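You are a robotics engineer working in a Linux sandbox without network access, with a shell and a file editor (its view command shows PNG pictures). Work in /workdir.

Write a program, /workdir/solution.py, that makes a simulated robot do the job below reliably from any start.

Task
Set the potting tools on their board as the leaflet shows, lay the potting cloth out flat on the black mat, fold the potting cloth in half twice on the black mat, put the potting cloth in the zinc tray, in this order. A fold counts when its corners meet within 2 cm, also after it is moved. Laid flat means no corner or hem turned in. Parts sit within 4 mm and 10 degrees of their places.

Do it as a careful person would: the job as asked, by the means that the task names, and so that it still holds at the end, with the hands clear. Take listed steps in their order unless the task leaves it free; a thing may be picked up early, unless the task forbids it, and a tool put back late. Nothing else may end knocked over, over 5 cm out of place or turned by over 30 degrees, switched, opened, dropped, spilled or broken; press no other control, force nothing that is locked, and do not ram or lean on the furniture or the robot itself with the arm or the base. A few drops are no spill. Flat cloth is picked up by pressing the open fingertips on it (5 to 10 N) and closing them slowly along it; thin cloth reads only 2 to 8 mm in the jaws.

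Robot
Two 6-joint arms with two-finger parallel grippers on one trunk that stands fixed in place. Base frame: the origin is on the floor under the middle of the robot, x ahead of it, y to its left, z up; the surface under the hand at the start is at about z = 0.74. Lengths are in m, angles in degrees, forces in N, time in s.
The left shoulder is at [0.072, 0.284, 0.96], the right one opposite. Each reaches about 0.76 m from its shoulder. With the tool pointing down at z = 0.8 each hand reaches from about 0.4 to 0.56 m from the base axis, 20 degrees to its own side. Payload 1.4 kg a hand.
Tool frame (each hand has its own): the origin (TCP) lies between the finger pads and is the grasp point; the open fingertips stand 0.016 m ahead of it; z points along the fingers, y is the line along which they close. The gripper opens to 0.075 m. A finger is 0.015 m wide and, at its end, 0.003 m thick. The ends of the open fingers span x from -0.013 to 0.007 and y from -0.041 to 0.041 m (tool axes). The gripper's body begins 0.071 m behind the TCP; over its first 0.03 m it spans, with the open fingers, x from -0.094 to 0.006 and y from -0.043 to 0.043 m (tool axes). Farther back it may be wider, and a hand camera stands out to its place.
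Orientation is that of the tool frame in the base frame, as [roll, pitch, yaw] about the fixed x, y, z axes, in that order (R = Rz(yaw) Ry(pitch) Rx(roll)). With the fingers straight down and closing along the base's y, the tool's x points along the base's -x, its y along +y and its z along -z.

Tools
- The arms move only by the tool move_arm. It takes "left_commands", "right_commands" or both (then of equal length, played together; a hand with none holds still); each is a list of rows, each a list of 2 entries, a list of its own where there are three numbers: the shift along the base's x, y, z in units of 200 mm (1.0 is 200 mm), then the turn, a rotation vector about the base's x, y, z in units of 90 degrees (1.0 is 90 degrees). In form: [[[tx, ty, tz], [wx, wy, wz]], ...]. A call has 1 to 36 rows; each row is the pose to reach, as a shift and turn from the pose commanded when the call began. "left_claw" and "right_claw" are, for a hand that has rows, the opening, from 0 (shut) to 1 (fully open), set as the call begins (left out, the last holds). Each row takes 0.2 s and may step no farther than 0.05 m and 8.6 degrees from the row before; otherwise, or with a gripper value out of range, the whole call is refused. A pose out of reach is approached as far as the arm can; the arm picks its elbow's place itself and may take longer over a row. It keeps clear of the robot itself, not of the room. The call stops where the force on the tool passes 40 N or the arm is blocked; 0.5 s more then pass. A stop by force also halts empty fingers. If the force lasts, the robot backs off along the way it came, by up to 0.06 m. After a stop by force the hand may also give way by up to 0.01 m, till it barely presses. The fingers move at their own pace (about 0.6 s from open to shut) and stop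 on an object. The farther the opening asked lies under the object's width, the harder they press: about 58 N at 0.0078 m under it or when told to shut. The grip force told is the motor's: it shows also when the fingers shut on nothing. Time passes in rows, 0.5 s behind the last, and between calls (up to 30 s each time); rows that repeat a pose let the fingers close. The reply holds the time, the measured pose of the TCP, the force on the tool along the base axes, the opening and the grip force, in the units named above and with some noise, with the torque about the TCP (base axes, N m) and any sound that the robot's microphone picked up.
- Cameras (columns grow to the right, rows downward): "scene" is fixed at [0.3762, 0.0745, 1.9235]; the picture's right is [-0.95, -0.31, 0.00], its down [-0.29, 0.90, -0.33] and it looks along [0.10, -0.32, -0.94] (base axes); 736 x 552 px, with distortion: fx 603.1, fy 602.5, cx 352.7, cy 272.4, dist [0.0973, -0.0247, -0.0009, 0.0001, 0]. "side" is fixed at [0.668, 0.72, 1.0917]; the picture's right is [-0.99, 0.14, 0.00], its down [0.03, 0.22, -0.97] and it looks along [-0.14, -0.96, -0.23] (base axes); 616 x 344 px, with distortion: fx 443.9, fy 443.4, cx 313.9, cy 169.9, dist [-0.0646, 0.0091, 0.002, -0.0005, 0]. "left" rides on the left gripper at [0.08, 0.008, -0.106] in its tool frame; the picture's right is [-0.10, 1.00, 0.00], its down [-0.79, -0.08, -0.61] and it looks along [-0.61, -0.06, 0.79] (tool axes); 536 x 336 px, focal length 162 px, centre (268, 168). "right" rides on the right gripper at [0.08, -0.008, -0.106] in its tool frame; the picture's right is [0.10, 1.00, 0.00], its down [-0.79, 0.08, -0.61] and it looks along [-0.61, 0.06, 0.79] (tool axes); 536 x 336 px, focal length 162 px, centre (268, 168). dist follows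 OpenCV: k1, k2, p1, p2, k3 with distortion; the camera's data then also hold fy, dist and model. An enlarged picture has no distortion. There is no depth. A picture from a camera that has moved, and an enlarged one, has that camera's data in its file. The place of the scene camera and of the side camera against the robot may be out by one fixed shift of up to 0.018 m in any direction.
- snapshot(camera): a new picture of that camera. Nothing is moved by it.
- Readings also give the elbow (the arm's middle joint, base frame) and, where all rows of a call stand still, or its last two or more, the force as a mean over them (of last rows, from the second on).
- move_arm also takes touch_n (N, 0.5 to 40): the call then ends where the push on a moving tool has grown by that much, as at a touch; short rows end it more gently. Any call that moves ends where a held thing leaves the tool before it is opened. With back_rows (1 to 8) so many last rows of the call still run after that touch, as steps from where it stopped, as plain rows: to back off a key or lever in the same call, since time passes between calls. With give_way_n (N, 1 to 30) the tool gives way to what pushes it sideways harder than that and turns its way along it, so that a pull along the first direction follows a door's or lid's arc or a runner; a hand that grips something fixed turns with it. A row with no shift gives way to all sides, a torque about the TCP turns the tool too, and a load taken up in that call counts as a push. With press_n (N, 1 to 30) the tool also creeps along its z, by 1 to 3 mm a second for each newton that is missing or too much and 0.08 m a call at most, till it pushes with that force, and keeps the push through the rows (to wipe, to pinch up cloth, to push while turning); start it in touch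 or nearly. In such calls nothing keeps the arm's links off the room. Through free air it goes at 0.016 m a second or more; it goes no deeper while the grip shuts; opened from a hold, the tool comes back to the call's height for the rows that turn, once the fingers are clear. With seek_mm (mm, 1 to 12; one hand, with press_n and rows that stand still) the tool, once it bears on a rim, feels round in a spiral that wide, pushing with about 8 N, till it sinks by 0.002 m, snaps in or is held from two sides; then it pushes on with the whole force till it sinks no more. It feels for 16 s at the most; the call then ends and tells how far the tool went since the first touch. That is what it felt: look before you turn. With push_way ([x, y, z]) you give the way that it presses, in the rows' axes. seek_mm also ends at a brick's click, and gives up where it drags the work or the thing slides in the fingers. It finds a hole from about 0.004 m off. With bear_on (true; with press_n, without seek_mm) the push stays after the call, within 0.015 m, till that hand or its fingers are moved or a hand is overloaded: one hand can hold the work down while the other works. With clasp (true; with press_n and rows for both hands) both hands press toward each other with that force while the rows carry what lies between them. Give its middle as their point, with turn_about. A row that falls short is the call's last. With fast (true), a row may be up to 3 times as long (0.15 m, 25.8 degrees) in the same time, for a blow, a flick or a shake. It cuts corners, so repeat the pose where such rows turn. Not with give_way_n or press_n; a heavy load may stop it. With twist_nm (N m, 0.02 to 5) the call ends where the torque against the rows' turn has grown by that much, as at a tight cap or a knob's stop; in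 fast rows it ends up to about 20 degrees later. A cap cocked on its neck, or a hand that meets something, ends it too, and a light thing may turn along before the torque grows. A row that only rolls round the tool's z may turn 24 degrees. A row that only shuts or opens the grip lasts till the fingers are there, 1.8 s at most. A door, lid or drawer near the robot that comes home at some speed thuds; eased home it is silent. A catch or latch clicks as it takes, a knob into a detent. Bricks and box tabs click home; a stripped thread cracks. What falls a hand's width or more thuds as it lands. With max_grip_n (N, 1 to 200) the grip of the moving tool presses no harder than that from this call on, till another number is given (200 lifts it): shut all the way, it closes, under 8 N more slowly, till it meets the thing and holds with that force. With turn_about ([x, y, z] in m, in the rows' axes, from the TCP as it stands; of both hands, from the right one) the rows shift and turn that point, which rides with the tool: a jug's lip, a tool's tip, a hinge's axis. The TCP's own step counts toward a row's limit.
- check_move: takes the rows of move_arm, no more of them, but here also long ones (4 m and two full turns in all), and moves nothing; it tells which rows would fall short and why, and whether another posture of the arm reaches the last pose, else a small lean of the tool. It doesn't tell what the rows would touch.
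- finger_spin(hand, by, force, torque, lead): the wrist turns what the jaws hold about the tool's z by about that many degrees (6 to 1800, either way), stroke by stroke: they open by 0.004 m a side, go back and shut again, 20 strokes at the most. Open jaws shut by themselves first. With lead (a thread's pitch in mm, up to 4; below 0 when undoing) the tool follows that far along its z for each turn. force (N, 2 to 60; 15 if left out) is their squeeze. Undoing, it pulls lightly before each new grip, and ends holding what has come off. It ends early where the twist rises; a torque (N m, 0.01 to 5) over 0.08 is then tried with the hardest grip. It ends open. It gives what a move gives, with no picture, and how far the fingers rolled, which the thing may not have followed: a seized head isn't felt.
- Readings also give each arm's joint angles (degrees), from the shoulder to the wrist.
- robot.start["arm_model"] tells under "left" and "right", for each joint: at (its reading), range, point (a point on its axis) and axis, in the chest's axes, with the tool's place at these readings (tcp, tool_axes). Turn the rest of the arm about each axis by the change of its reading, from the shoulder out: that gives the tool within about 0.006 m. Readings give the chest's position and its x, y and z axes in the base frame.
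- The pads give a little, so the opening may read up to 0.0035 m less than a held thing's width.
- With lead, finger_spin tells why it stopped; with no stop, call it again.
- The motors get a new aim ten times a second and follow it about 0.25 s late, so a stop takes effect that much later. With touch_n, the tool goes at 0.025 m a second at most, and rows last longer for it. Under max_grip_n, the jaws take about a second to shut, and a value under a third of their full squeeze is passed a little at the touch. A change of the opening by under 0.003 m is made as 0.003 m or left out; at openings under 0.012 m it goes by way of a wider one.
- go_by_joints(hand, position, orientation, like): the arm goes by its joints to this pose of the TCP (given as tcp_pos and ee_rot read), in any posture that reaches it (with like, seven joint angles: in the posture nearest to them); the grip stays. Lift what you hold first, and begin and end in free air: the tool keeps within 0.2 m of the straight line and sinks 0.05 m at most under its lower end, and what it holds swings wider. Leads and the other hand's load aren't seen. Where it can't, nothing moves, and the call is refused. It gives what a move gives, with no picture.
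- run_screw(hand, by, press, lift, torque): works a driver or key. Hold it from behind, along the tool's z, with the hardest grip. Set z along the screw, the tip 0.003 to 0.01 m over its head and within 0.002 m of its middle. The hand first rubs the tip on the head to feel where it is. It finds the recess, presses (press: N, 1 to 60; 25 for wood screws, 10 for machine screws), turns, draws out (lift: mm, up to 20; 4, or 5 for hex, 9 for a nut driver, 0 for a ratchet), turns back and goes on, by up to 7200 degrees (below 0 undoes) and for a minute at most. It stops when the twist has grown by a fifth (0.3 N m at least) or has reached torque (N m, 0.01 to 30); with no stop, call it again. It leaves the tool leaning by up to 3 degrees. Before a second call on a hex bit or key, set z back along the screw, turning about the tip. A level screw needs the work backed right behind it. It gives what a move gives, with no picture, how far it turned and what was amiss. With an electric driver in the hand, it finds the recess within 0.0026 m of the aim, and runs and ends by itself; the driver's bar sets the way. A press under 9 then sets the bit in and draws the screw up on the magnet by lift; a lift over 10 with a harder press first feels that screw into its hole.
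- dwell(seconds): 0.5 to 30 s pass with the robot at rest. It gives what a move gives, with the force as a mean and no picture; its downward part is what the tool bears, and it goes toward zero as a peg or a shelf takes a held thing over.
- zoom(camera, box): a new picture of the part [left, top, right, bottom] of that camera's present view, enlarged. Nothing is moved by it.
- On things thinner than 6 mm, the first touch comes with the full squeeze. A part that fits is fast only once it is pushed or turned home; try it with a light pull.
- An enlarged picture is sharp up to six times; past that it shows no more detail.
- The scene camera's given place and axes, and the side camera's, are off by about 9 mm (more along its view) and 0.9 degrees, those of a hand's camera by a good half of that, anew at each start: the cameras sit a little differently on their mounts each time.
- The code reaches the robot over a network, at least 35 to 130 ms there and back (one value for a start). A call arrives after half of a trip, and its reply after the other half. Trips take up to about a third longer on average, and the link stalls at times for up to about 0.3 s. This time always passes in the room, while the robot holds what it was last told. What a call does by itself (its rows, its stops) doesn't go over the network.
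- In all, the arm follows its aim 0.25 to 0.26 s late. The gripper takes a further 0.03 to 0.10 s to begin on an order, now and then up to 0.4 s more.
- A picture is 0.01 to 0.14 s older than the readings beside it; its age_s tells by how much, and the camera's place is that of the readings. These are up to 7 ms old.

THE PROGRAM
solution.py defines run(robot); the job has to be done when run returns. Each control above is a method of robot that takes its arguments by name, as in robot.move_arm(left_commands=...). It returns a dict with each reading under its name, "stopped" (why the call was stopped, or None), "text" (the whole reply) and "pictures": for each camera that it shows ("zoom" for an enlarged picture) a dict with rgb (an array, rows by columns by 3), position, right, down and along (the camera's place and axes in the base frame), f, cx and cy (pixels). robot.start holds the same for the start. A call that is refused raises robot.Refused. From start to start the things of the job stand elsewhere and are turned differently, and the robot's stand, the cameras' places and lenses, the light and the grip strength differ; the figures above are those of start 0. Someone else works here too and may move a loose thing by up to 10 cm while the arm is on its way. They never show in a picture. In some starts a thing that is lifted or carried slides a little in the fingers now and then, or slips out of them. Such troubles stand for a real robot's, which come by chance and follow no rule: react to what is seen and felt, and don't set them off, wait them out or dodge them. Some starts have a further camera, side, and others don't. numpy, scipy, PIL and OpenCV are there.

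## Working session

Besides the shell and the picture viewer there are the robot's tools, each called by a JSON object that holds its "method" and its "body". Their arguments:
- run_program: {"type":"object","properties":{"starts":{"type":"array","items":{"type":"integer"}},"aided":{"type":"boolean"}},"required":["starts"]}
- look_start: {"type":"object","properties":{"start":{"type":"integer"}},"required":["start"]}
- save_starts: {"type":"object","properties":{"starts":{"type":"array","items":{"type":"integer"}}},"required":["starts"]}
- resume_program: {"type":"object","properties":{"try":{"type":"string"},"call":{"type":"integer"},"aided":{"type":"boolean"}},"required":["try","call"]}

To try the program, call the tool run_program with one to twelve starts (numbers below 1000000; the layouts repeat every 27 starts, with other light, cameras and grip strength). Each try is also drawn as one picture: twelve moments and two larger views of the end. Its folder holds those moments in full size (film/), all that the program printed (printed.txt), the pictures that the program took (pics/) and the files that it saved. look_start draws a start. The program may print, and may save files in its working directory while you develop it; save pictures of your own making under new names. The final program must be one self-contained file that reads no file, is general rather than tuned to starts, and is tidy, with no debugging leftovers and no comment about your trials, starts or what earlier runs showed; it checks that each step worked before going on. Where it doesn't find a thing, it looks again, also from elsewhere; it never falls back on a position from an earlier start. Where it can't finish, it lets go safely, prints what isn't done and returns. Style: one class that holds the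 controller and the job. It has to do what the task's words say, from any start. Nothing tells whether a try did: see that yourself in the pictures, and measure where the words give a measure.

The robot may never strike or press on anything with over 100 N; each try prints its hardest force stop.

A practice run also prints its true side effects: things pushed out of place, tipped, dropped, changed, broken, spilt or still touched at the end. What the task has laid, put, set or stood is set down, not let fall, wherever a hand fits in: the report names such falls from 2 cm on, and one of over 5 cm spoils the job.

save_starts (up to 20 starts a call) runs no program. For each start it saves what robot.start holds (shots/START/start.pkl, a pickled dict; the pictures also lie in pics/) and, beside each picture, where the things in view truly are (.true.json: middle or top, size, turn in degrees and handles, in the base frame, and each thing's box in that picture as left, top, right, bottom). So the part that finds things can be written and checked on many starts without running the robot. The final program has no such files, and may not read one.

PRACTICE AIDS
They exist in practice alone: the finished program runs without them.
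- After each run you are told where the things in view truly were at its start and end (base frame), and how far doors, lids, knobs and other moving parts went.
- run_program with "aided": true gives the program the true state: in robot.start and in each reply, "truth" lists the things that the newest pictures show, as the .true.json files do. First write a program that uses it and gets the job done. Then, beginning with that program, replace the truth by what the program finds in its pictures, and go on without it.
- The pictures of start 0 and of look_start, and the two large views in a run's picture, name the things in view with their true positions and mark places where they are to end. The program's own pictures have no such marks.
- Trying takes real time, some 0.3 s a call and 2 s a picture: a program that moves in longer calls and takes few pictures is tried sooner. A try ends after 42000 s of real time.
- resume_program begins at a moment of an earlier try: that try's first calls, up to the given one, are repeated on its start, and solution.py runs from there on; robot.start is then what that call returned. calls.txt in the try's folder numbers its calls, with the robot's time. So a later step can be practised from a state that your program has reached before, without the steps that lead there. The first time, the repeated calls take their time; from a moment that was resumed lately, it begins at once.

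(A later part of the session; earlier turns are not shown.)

```bash
cd /workdir && ls && wc -l src/*.py && cat src/p_cloth.py
```

```text
ch.py
dev.py
e13.py
e14.py
ed.py
exp
fm.py
fm2.py
fmon.py
kin0.py
mf.py
mk.sh
mock.py
names.py
pics
pv.py
runs
seq.py
sh.sh
shots
sm.py
solution.py
src
st.py
start0
t1.py
t10.py
t11.py
t12.py
t13.py
t14.py
t15.py
t16.py
t17.py
t18.py
t19.py
t2.py
t20.py
t21.py
t22.py
t23.py
t24.py
t25.py
t26.py
t27.py
t28.py
t29.py
t3.py
t30.py
t31.py
t32.py
t33.py
t34.py
t35.py
t36.py
t37.py
t4.py
t40.py
t41.py
t42.py
t43.py
t44.py
t45.py
t46.py
t47.py
t48.py
t5.py
t50.py
t51.py
t52.py
t53.py
t54.py
t55.py
t56.py
t57.py
t58.py
t59.py
t6.py
t60.py
t61.py
t62.py
t63.py
t64.py
t65.py
t66.py
t67.py
t68.py
t69.py
t7.py
t70.py
t71.py
t72.py
t73.py
t74.py
t75.py
t76.py
t77.py
t78.py
t79.py
t8.py
t80.py
t81.py
t82.py
t83.py
t84.py
t85.py
t86.py
t87.py
t9.py
tmp
tools_m.py
tr.py
vc.py
vl.py
vv.py
   211 src/a_geom.py
   256 src/b_vision.py
   107 src/c_body.py
    92 src/d_space.py
   203 src/e_cloth_vision.py
   320 src/f_items.py
   288 src/g_arms.py
   175 src/h_plan.py
   455 src/k_items.py
   194 src/m_room.py
   439 src/p_cloth.py
   260 src/q_fold.py
    36 src/r_job.py
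  3036 total

    # ------------------------------------------------------------ handling the cloth

    def look_at_cloth(self, name="scene", near=None, half=0.36):
        """The cloth as a camera shows it round the mat or round a place, or None."""
        grid = lift_to(plan_points(self.mat[:2, 3] if near is None else near, half), MAT_Z + 0.002)
        cam = self.zoom_on(name, grid[::len(grid) - 1, ::len(grid) - 1].reshape(-1, 3))
        hidden = cam.covered.astype(np.uint8)
        paint_hull(hidden, cam, apply(self.board, box_corners([0, 0, -0.01], [*BOARD_HALF + 0.003, 0.011])))
        for part in [s for parts in self.item_solids().values() for s in parts]:
            paint_hull(hidden, cam, apply(part.T, box_corners([0, 0, 0], part.half + part.radius * np.array([1, 1, 0]))))
        pixels = project(cam, grid)
        tones, unknown = sample(cam.tones, pixels), (sample(hidden, pixels) > 0) | ~in_view(cam, pixels)
        unknown[[0, -1]] = unknown[:, [0, -1]] = True
        unknown |= apply(inverse(self.table_frame()), grid)[..., 0] < -MAT_HALF[0] - 0.012
        on_mat = (np.abs(apply(inverse(self.mat), grid)[..., :2]) < MAT_HALF).all(2)
        bare = on_mat & ~unknown & (tones[..., 0] - tones[..., 1] < 0.13)
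        if bare.sum() > 2000:
            tones[..., :2] -= np.median(tones[bare], 0)[:2] - 0.02
        view = cloth_view(grid[0, 0, :2], tones, unknown, near)
        if view: view.rgb = sample(cam.rgb, pixels); view.tones = tones; view.unk = unknown  # DEV
        return view

    def pinch_options(self, hand, point, along, gap, play=0.2, moves=(), height=MAT_Z):
        """Tool poses that set both fingertips on the mat, closing about along a heading, and can go on by these moves; and their costs."""
        options = [(off, hand_axes(along + off + side, lean)) for off in np.unique([-play, 0, play])
                   for side in (-math.pi / 2, math.pi / 2) for lean in np.radians(np.arange(-28, 41, 4))]
        T = tip_poses(np.array([R for _, R in options]), lift_to(point, height))
        slack, room = self.pose_quality(hand, T, gap, skip=("table", OTHER[hand]))
        for move in [pose(p=0.05 * UP), *moves]:
            slack = np.minimum(slack, self.angles_for(hand, move @ T)[1])
        return T, (3 * np.abs([off for off, _ in options]) + 4 * (1 + T[:, 2, 2]) + 4 * np.maximum(0.25 - slack, 0)
                   + 60 * np.maximum(0.025 - room, 0) + 50 * ((slack < 0.03) | (room < 0.006)))

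    def pinch_pair(self, points, along, gap, play=0.0):
        """Poses for both hands to pinch at their points side by side, and their cost."""
        (A, a), (B, b) = (self.pinch_options(h, points[h], along[h], gap, play) for h in HANDS)
        i, k = np.unravel_index(np.argsort(a[:, None] + b, axis=None)[:1300], (len(a), len(b)))
        cost = a[i] + b[k]
        if cost[0] < 50:
            cost += 2 * crowding(self.arms_apart({"left": A[i], "right": B[k]}, gap))
        return {"left": A[i[cost.argmin()]], "right": B[k[cost.argmin()]]}, float(cost.min())

    def work_jaws(self, hands, gap, rows=1, **options):
        """Sets the opening while the arms keep their aim."""
        call = {}
        for h in hands:
            call[h + "_commands"], call[h + "_claw"] = [[[0, 0, 0], [0, 0, 0]]] * rows, min(1.0, gap / FULL_GAP)
        self.reading = self.robot.move_arm(**call, **options)
        for h in hands:
            self.aim_lost[h] = bool(self.aim_lost[h] or self.reading["stopped"] or "press_n" in options)

    def push(self, hands, force):
        """Options of a move that keep the fingertips pressed straight down."""
        return {"press_n": force, "push_way": unit(sum(unit(give(h, self.motor_angles(h))[1]) for h in hands)).tolist()}

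    def touch_down(self, poses, gap, force, within=0.01):
        """Sets the open fingertips of one or both hands on the cloth, this near their places along the closing line, and presses."""
        aims = dict(poses)
        for _ in range(3):
            self.follow({h: [shifted(T, z * UP) for z in (0.027, 0.02, 0.014)] for h, T in aims.items()}, 0.025)
            for h, T in aims.items():
                self.settle(h, shifted(T, 0.014 * UP), 0.0015, 2)
            self.follow({h: [shifted(T, 0.001 * UP)] for h, T in aims.items()}, 0.006, free=False, still=1)
            misses = {h: (self.tip(h) - apply(poses[h], FINGERTIP)) * [1, 1, 0] for h in aims}
            aims = {h: shifted(T, -0.7 * misses[h]) for h, T in aims.items() if abs(misses[h] @ T[:3, 1]) > within}
            if not aims:
                break
            log('   again', {h: np.round(misses[h] * 1e3, 1) for h in aims})  # DEV
        self.trail = [{h: self.tip(h) for h in poses}]  # DEV
        angles = {h: self.angles_for(h, shifted(self.where(h), np.clip(T[2, 3] - 0.001 - self.where(h)[2, 3], -0.004, 0) * UP))[0] for h, T in poses.items()}
        self.play({h: [q + force * give(h, q)[0]] for h, q in angles.items()})
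        self.work_jaws(poses, gap, 2, **self.push(poses, force))
        self.trail.append({h: self.tip(h) for h in poses})  # DEV

    def pinch(self, poses, gap, lift=0.025, within=0.01):
        """Presses the open fingertips on the cloth and shuts them slowly; tells whether they hold cloth."""
        self.touch_down(poses, gap, 7, within)
        for grip in (6, 25):
            self.work_jaws(poses, 0, max_grip_n=grip, **self.push(poses, 7))
        self.trail.append({h: self.tip(h) for h in poses})  # DEV
        self.follow({h: [shifted(self.where(h), lift * UP)] for h in poses}, 0.015)
        for h, T in poses.items(): log('   pinch', h, 'lean', round(np.degrees(np.arccos(-T[2, 2]))), self.gap(h), np.round((np.array([t[h] for t in self.trail]) - apply(T, FINGERTIP)) * 1e3).astype(int).tolist())  # DEV
        return all(map(self.holds_cloth, poses))

    def stroke(self, hand, T, by, gap, swing=0.0):
        """Presses the fingertips on the cloth and draws it along the mat, turning it as well."""
        self.travel(hand, shifted(T, 0.05 * UP), gap, still=0)
        self.touch_down({hand: T}, gap, 3)
        start, by, count = self.where(hand), lift_to(by, 0.0), math.ceil(max(norm(by) / 0.01 + 0.4, abs(swing) / 0.07))
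        parts = np.arange(1, count + 1) / count
        path = tip_poses(np.array([turn(s * swing * UP) @ start[:3, :3] for s in parts]), self.tip(hand) + np.outer(parts, by + STROKE_LAG * unit(by)))
        self.aim[hand] = self.motor_angles(hand)
        self.play({hand: list(self.angles_for(hand, path)[0])}, **self.push([hand], 3))
        self.trail.append({hand: self.tip(hand)})  # DEV
        self.follow({hand: [shifted(self.where(hand), 0.05 * UP)]}, 0.02, still=0)
        log('   stroke', hand, np.round(by * 1e3), round(np.degrees(swing)), np.round((np.array([t[hand] for t in self.trail]) - apply(T, FINGERTIP)) * 1e3).astype(int).tolist())  # DEV

    def holds_cloth(self, hand):
        return 0.001 < self.gap(hand) < 0.03

    def cloth_shift(self, hand, view, point):
        """How far the cloth round a point lies from where a view showed it, as a hand's camera sees it; None if it is not that cloth."""
        near = self.look_at_cloth(hand, point, 0.06)
        if near is None:
            return None
        known = (near.unknown == 0).astype(np.float32)
        wider = plan_sample(view, view.red, plan_points(point, 0.082))
        scores = np.nan_to_num(cv2.matchTemplate(wider, near.red, cv2.TM_CCOEFF_NORMED, mask=known), posinf=0, neginf=0)
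        scores = cv2.resize(scores, None, fx=4, fy=4, interpolation=cv2.INTER_CUBIC)
        shift = 0.022 - ((np.array(cv2.minMaxLoc(scores)[3]) + 0.5) / 4 - 0.5) * PLAN_STEP
        log('   shift', hand, np.round(shift * 1e3, 1), '%.2f' % scores.max(), 'known %.2f' % known.mean()); dev_near(self, near, view, point)  # DEV
        return shift if scores.max() > 0.6 and np.abs(shift).max() < 0.021 else None

    def let_go(self, hands, gap=0.04):
        self.work_jaws(hands, gap)
        self.follow({h: [shifted(self.where(h), 0.07 * UP)] for h in hands}, 0.025, still=0)

    def stretch(self, longest):
        """Draws the hands apart until the cloth between them is taut; gives the length that it has between them."""
        poses = {h: self.where(h) for h in HANDS}
        span = self.tip("left") - self.tip("right")
        wanted = reached = norm(span)
        while wanted < longest and wanted - reached < 0.02 and all(map(self.holds_cloth, HANDS)):
            wanted += 0.03
            self.follow({h: [shifted(poses[h], SIDE[h] * unit(span) * (wanted - norm(span)) / 2)] for h in HANDS}, 0.02, free=False)
            reached = norm(self.tip("left") - self.tip("right"))
        log('   stretch %.3f -> %.3f %.3f' % (norm(span), wanted, reached), self.gap('left'), self.gap('right'))  # DEV
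        return reached - 0.6 * (wanted - reached)

    # ------------------------------------------------------------ laying the cloth down

    def ground_costs(self):
        """A map of how unfit each place round the mat is for the cloth, and one of the room that a hand has there."""
        grid = box_grid(self.mat[:2, 3], (0.6, 0.6), 0.01, MAT_Z + 0.008)
        parts = self.furniture()
        tall = [s for group in self.item_solids().values() for s in group if s.half[2] > 0.015]

        def away(solids, z=0.0):
            return np.min([distance_to(s, grid + z * UP) for s in solids] + [np.ones(len(grid))], 0)

        def within(distance, margin):
            return np.clip(1 - distance / margin, 0, 1)

        off_mat, tray = distance_to(solid(self.mat, (*MAT_HALF, 0.1)), grid), [solid(self.tray, (*TRAY_HALF, TRAY_RIM))]
        platform = away([solid(pose(p=PLATFORM[0]), PLATFORM[1] + [0, 0, 0.1])])
        front = apply(inverse(self.table_frame()), grid)[:, 0] + MAT_HALF[0] + 0.012
        cost = (np.clip(off_mat / 0.015 + 0.5, 0, 1) + 8 * np.maximum(off_mat, 0) + 6 * within(away(tray), 0.015)
                + 15 * within(away(parts["board"]), 0.02) + 15 * within(away(tall), 0.06) + 6 * within(platform, 0.02)
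                + 6 * within(away(parts["leaflet"], 0.03), 0.02) + 4 * within(front, 0.01))
        room = np.min([away(tray + parts["board"]), away(tall) - 0.03, platform - 0.02, front + 0.01], 0)
        return NS(origin=grid[0, :2], cost=cost.reshape(121, 121), room=room.reshape(121, 121))

    def lay_options(self, hands, span, outline, drag, central=False):
        """Places to lay the cloth, best first. The hands end a span apart; outline(s) is the cloth's half width s behind them."""
        ground, aim = self.ground_costs(), self.mat[:2, 3] if central else [self.mat[0, 3] - 0.02, 0.0]
        behind, widths = np.array(outline).T
        s = np.linspace(behind[0], behind[-1], 13)
        shape = np.array([(-b, w * k) for b, w in zip(s, np.interp(s, behind, widths)) for k in np.linspace(-1, 1, 13)])
        trail = shape[-13:] - [drag, 0]
        middles = box_grid(self.mat[:2, 3], (0.15, 0.15), 0.01)[:, :2]
        options = []
        for way in heading(self.mat[:, 0]) + np.radians(np.arange(0, 360, 10)):
            m = direction(way)
            axes, fronts = np.array([m, across(m)]), middles + m * behind[-1] / 2
            common = (map_value(ground, ground.cost, fronts[:, None] + shape @ axes).mean(1)
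                      + 0.04 * map_value(ground, ground.cost, fronts[:, None] + trail @ axes).mean(1)
                      + 0.3 * np.abs(middles - aim).sum(1))
            for side in (1, -1) if len(hands) == 2 else (0,):
                if side * m[0] < -0.2:
                    continue
                cost, ends = common + 0.1 * (1 - side * m[0]) * abs(side), {}
                for h in hands:
                    ends[h] = fronts + side * SIDE[h] * across(m) * span / 2
                    last, first = (np.linalg.norm(p - SHOULDER[h][:2], axis=1) for p in (ends[h], ends[h] - m * behind[-1]))
                    cost = cost + (4 * np.maximum(last - 0.63, 0) + 20 * np.maximum(last - 0.68, 0) + 6 * np.maximum(0.2 - last, 0)
                                   + 3 * np.maximum(first - 0.63, 0) + 20 * np.maximum(first - 0.72, 0) + 6 * np.maximum(0.19 - first, 0)
                                   + 12 * np.maximum(0.03 - map_value(ground, ground.room, ends[h]), 0))
                k = cost.argmin()
                options.append(NS(cost=float(cost[k]), way=m, side=side, ends={h: ends[h][k] for h in hands}))
        return sorted(options, key=lambda o: o.cost)

    def lay_route(self, end, way, length, drag, ground=MAT_Z):
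        """Where a hand goes to trail hanging cloth of this length onto the ground and to end at a place."""
        steps = [(-length - drag - 0.015, length + 0.035), (-length - drag, length - 0.02), (-length + 0.02, length - 0.04),
                 (-0.03, 0.035), (0.015, 0.028), (0.0, 0.005)]
        return [np.r_[end + s * way, ground + z] for s, z in steps]

    def lay_down(self, options, length, grips):
        """Takes the hanging cloth to the first place that the arms can serve and lays it there; gives that place."""
        starts = {h: self.where(h) for h in grips}
        for option, drag in [(o, d) for o in options[:4] for d in (0.07, 0.035, 0.0)] + [(o, 0.0) for o in options[4:12]]:
            routes = {h: self.lay_route(option.ends[h], option.way, length, drag) for h in grips}
            if any(distance_to(solid(pose(p=PLATFORM[0]), PLATFORM[1] + [0, 0, 1]), r[0]) < 0.025 for r in routes.values()):
                continue
            axes = {h: [turn([0, 0, heading(-option.way) - grips[h].inward]) @ grips[h].pose[:3, :3]] * len(routes[h]) for h in grips}
            plans, cost = self.plan_routes(starts, routes, axes)
            if cost < 50:
                log('   lay', 'way %.0f' % np.degrees(heading(option.way)), 'cost %.2f %.1f' % (option.cost, cost), 'drag', drag, 'len %.2f' % length, list(option.ends.values()))  # DEV
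                self.follow(plans, 0.03, free=False)
< truncated lines 332-341 >
...np.repeat(efforts, 3)[:count], ground.origin + 0.01 * np.argwhere((ground.room > 0.05) & (ground.cost < 2))
        handy = np.vstack([handy[np.linalg.norm(handy - SHOULDER[hand][:2], axis=1) < EASY_REACH], SHOULDER[hand][:2]])
        excess, nearest = cKDTree(handy).query(spots.points)
        away = np.min([np.linalg.norm(spots.points - SHOULDER[h][:2], axis=1) for h in HANDS], 0)
        fetched = (efforts >= 50) & (excess > 0.01) & (excess < 0.16) & (away < 0.67)
        return np.where(fetched, 3 + 40 * excess, efforts), np.where(fetched[:, None], handy[nearest], spots.points)

    def choose_grips(self, view, trailing, rng, noise, both=True):
        """The two spots of the outline that are most worth holding, each with its hand; or else one spot."""
        def grip(hand, k, T):
            return NS(spot=spots.points[k], point=places[hand][k], along=spots.along[k], hem=spots.hem[k], pose=T)

        spots, worth, places = edge_spots(view), {}, {}
        liking = ndimage.gaussian_filter1d(rng.normal(0, 5 * noise, len(spots.hem)), 7, mode="wrap")
        liking += 0 if trailing is None else np.clip(3 * (spots.points - view.middle) @ trailing, -0.25, 0.1)
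        for hand in HANDS:
            efforts, places[hand] = self.reach_for(hand, spots)
            worth[hand] = spots.worth + liking - 0.15 * efforts
        span = places["left"][:, None] - places["right"]
        score = (worth["left"][:, None] + worth["right"] + hold_worth(spots)
                 + np.interp(span[..., 1] / (np.linalg.norm(span, axis=2) + 1e-9), [-0.5, -0.3, 1.0], [-50, -0.6, 0]))
        best, near = NS(score=-1.5, grips=None), np.linalg.norm(spots.points[:, None] - spots.points, axis=2) < 0.025
        for _ in range(25 * both):
            i, k = np.unravel_index(score.argmax(), score.shape)
            if score[i, k] < best.score:
                break
            pair = {"left": i, "right": k}
            poses, cost = self.pinch_pair({h: places[h][pair[h]] for h in HANDS}, {h: heading(spots.along[pair[h]]) for h in HANDS}, PINCH_GAP, 0.2)
            rating = score[i, k] - 0.3 * crowding(self.arms_apart({h: poses[h][None] for h in HANDS}, PINCH_GAP))[0]
            if cost < 50 and rating > best.score:
                best = NS(score=rating, grips={h: grip(h, pair[h], poses[h]) for h in HANDS})
                best.text = 'score %.2f worth %.1f %.1f hold %.1f len %.3f dir %d cost %.1f fetch %s' % (score[i, k], spots.worth[i], spots.worth[k], hold_worth(spots)[i, k], norm(spots.points[i] - spots.points[k]), np.degrees(heading(span[i, k])), cost, [int(1e3 * norm(g.point - g.spot)) for g in best.grips.values()])  # DEV
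            score[np.ix_(near[i], near[k])] = -math.inf
        if best.grips:
            log('   pair', best.text)  # DEV
            return best.grips
        hand = max(HANDS, key=lambda h: worth[h].max())
        k = worth[hand].argmax()
        poses, costs = self.pinch_options(hand, places[hand][k], heading(spots.along[k]), PINCH_GAP)
        return {hand: grip(hand, k, poses[costs.argmin()])} if costs.min() < 50 else None

    def grip_anew(self, hand, grip, camera):
        """The grip at about the same place as a camera shows the cloth now, or None."""
        view = self.look_at_cloth(camera, grip.point, 0.13)
        if view is None:
            return None
        spots = edge_spots(view)
        off = np.linalg.norm(spots.points - grip.point, axis=1)
        k = np.argmax(spots.worth - (off / 0.03) ** 2 + spots.along @ grip.along)
        T, cost = self.pinch_options(hand, spots.points[k], heading(spots.along[k]), PINCH_GAP)
        cost += (3 * (3 - (T[:, :3, :3] * grip.pose[:3, :3]).sum((1, 2)))
                 + 2 * crowding(self.arms_apart({hand: T, OTHER[hand]: self.where(OTHER[hand])[None]}, PINCH_GAP)))
        log('   moved', hand, camera, np.round((spots.points[k] - grip.point) * 1e3), 'hem %.1f worth %.1f cost %.1f' % (spots.hem[k], spots.worth[k], cost.min()))  # DEV
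        if off[k] > 0.045 or spots.worth[k] < -1.5 or cost.min() >= 50:
            return None
        return NS(spot=grip.spot, point=spots.points[k], along=spots.along[k], hem=spots.hem[k], pose=T[cost.argmin()])

    def take_edge(self, hand, grip):
        """Looks at a spot of the edge once more and pinches it; gives the grip that holds, or None."""
        for attempt in range(3):
            seen = self.grip_anew(hand, grip, "scene")
            if seen is None:
                self.travel(hand, shifted(grip.pose, 0.1 * UP), PINCH_GAP)
                seen = self.grip_anew(hand, grip, hand)
            if seen is None:
                break
            grip, gap = seen, PINCH_GAP + 0.005 * attempt
            T = shifted(grip.pose, lift_to(0.006 * attempt * across(grip.along), 0.0))
            self.travel(hand, shifted(T, 0.07 * UP), gap, still=0)
            dev_pinch(self, hand, T)  # DEV
            if self.pinch({hand: T}, gap):
                return grip
            self.let_go([hand], PINCH_GAP)
        return None

    def lay_from_one_hand(self, hand, grip):
        """Draws the cloth over the mat with the one hand that holds it."""
        grip.inward = heading(self.mat[:2, 3] - self.tip(hand)[:2])
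        self.carry({hand: [np.r_[(self.tip(hand)[:2] + self.mat[:2, 3]) / 2, max(self.tip(hand)[2], MAT_Z + 0.25)]]})
        return self.lay_down(self.lay_options([hand], 0.0, [(0.0, 0.03), (0.34, 0.14)], 0.07), 0.36, {hand: grip})

    def lay_from_both_hands(self, view, held):
        """Lifts the cloth, draws it taut and lays it down, if it can with the side that lay up still up."""
        span, middle = held["left"].spot - held["right"].spot, (held["left"].spot + held["right"].spot) / 2
        body = (view.middle - middle) @ across(unit(span))
        width = norm(self.tip("left") - self.tip("right"))
        first = self.lay_options(HANDS, 0.3, [(-0.045, 0.17), (0.33, HALF_SIDE)], 0.07)[0]
        line = first.ends["left"] - first.ends["right"]
        over = (first.ends["left"] + first.ends["right"]) / 2 - 0.18 * first.way
        up = {h: np.r_[self.tip(h)[:2] + 0.3 * (view.middle - middle), MAT_Z + 0.16] for h in HANDS}
        high = {h: np.r_[over + SIDE[h] * unit(line) * max(width, min(width + 0.04, 0.2)) / 2, MAT_Z + 0.41] for h in HANDS}
        swing = turn([0, 0, wrap(heading(line) - heading(span))])
        if not self.carry({h: [up[h], high[h]] for h in HANDS}, {h: [held[h].pose[:3, :3], swing @ held[h].pose[:3, :3]] for h in HANDS}):
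            log('   NO LIFT')  # DEV
            return None
        width = self.stretch(0.47)
        if not all(map(self.holds_cloth, HANDS)):
            return None
        dev_hang(self)  # DEV
        length = float(np.interp(width, [0.2, 0.3, 0.37, 0.43], [0.39, 0.33, 0.315, 0.29]))
        outline = [(-0.045, width / 2 + 0.02), (length, min(width / 2 + 0.05, HALF_SIDE))]
        options = sorted(self.lay_options(HANDS, width, outline, 0.07, 0.32 < width < 0.38), key=lambda o: o.cost + 1.0 * (o.side * body < -0.04))
        log('   flip', round(body, 3), options[0].side)  # DEV
        for side in (options[0].side, -options[0].side):
            for h in HANDS:
                held[h].inward = heading(span) + side * math.pi / 2
            laid = self.lay_down([o for o in options if o.side == side], length, held)
            if laid:
                return laid
        return None

    def put_down(self, gap=0.04):
        """Brings whatever cloth the hands still hold down to the mat, and lets go."""
        hands = [h for h in HANDS if self.gap(h) < 0.03 and np.abs(self.motor_angles(h) - PARKED).max() > 0.1]
        for _ in range(3):
            high = [h for h in hands if self.holds_cloth(h) and self.tip(h)[2] > MAT_Z + 0.03]
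            if high:
                inward = self.mat[:2, 3] - np.mean([self.tip(h)[:2] for h in high], 0)
                log('   put down', high)  # DEV
                any(self.carry({h: [np.r_[self.tip(h)[:2] + s * inward, MAT_Z + 0.015]] for h in high}, free=False) for s in (0.7, 1.0, 0.3, 0.0))
        if hands:
            self.let_go(hands, gap)

    def spread_once(self, view, grips):
        """Takes the cloth by its edge, with both hands or one, and lays it down anew; gives the way that its free side trails."""
        held = {}
        for grip in grips.values():
            if norm(grip.point - grip.spot) > 0 and self.draw_cloth(grip.spot + 0.008 * across(grip.along), grip.point - grip.spot, gap=0.035):
                self.park()
                dev_fetched(self, grips)  # DEV
        for hand in sorted(grips, key=lambda h: -grips[h].hem):
            grip = self.take_edge(hand, grips[hand])
            if grip is not None:
                held[hand] = grip
                if len(held) < len(grips):
                    self.carry({hand: [self.tip(hand) + lift_to(0.015 * unit(grips[OTHER[hand]].point - grip.point), 0.0)]}, still=0)
        laid = self.lay_from_both_hands(view, held) if len(held) == 2 else None
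        holding = [h for h in held if self.holds_cloth(h)]
        if len(holding) == 1 and (self.tip(holding[0])[2] > MAT_Z + 0.08 or view.share < 0.5 or len(grips) == 1):
            self.work_jaws([OTHER[holding[0]]], PINCH_GAP)
            self.park([OTHER[holding[0]]])
            laid = self.lay_from_one_hand(holding[0], held[holding[0]])
        self.put_down()
        return laid and -laid.way

    # ------------------------------------------------------------ smoothing the cloth

    def cloth_in_sight(self):
        """The cloth, wherever it lies on the table, as the scene camera shows it or else a hand's; or None."""
        self.park()
        self.track_furniture(self.picture("scene"))
        looks = [("scene", middle) for middle in (None, *apply(self.table_frame(), [[0, 0.4, 0], [0, -0.4, 0]])[:, :2])]
        for camera, middle in itertools.chain(looks, ((hand, None) for hand in self.lookouts())):
            view = self.look_at_cloth(camera, middle)
            if view is not None and view.share > 0.08:
                return view
        return None

    def best_square(self, corners):
        """The corners of the nearest good place on the mat for the outspread cloth."""
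        ground, middle = self.ground_costs(), corners.mean(0)
        yaw = heading(sum(direction(heading(c - middle) - k * math.pi / 2) for k, c in enumerate(corners)))
        middles, options = box_grid(self.mat[:2, 3], (0.08, 0.08), 0.008)[:, :2], []
        for swing in np.radians(np.arange(-44, 45, 4)):
            cost = (8 * self.footprint_costs(ground, middles, direction(yaw + swing + math.pi / 4), (CLOTH_SIDE / 2 + 0.01,) * 2)
                    + np.linalg.norm(middles - middle, axis=1) + 0.2 * abs(swing) + 4 * np.maximum(middles[:, 0] - 0.5, 0))
            options.append((cost.min(), middles[cost.argmin()], yaw + swing))
        _, middle, yaw = min(options, key=lambda o: o[0])
        return np.array([middle + CLOTH_SIDE / math.sqrt(2) * direction(yaw + k * math.pi / 2) for k in range(4)])

    def draw_cloth(self, point, by, swing=0.0, gap=STROKE_GAP, height=MAT_Z):
        """Strokes the cloth from a point by a shift and a turn, with the hand that is best for it; tells whether one could."""
        options, moves = [], [flat_pose(*point + s * by, 0.0, s * swing) @ pose(p=-lift_to(point, 0.0)) for s in (0.5, 1.0)]
        for hand, off in itertools.product(HANDS, (0.0, 0.4, -0.4, 0.8, -0.8, 1.2, -1.2)):
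            T, cost = self.pinch_options(hand, point, heading(point - SHOULDER[hand][:2]) + math.pi / 2 + off, gap, 0.0, moves, height)
            _, room = self.pose_quality(hand, np.array(moves) @ T[cost.argmin()], gap, ("table", OTHER[hand]))
            options.append((cost.min() + 0.1 * abs(off) + norm(point - SHOULDER[hand][:2]) + 50 * (room.min() < 0.006), hand, T[cost.argmin()]))
        cost, hand, T = min(options, key=lambda o: o[0])
        if cost < 50:
            self.stroke(hand, T, by, gap, swing)
        return cost < 50

    def smooth(self, view):
        """Strokes the cloth outward at its corners until it lies square on the mat; gives the last view and whether it does."""
        worn, least = np.zeros(4), []
        for _ in range(14):
            state = squareness(view)
            goal = self.best_square(state.corners)
            order = np.argsort([heading(turn(-heading(self.mat[:, 0]) * UP)[:2, :2] @ (c - state.middle)) for c in state.corners])
            astray = np.linalg.norm(goal - state.corners, axis=1).max()
            dev_smooth(self, view, state, astray)  # DEV
            least.append(min(least[-1:] + [max(state.flaw, 0.4 * astray)]))
            if least[-1] < FLAT_FLAW and max(state.flaw, 0.4 * astray) < FLAT_FLAW:
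                return view, True
            if view.share < 0.8 or (len(least) > 5 and least[-1] > least[-6] - 0.002):
                break
            out = np.array([unit(c - goal.mean(0)) for c in goal])
            hidden = np.maximum(state.missing, np.maximum(state.notches, np.roll(state.notches, 1)))
            short = np.maximum(state.short, 0)
            need = (np.roll(hidden, 2) + 0.5 * hidden + 0.4 * np.maximum(state.slack, 0) + 0.3 * (short + np.roll(short, 1))
                    + 0.5 * ((goal - state.corners) * out).sum(1))
            for k in np.argsort(-(need + 0.01) * 0.45 ** worn[np.argsort(order)]):
                by = goal[k] - state.corners[k] + out[k] * min(0.008 + 1.5 * hidden[k - 2], 0.05)
                outward = float(np.clip(by @ out[k], 0.016, 0.08))
                by = outward * out[k] + np.clip(by @ across(out[k]), -outward, outward) * across(out[k])
                point = state.corners[k] - out[k] * (0.036 + state.missing[k])
                if (state.missing[k] < 0.008 or k == state.missing.argmin()) and self.draw_cloth(point, by):
                    worn = 0.7 * worn + (order == k)
                    break
            view = self.cloth_in_sight()
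            if view is None:
                break
        return view, view is not None and squareness(view).flaw < 1.4 * FLAT_FLAW

    def lay_flat(self):
        """Lays the cloth out until it lies flat on the mat; gives the view of it, or None."""
        rng, trailing, stalled, widest, self.heap = np.random.default_rng(int(self.reading["clock"])), None, 0, 0.0, []
        for _ in range(14):
            view = self.cloth_in_sight()
            if view is not None and view.share > 0.83 and squareness(view).flaw < 0.075:
                view, flat = self.smooth(view)
                if flat:
                    return view
            if view is None:
                continue
            stalled, widest = (0, view.share) if view.share > widest + 0.04 or stalled == 5 else (stalled + 1, widest)
            grips = self.choose_grips(view, trailing, rng, 0.03 + 0.07 * stalled, stalled < 5 or view.share > 0.9)
            dev_round(self, view, grips)  # DEV
            trailing = self.spread_once(view, grips) if grips else None
        return None
```

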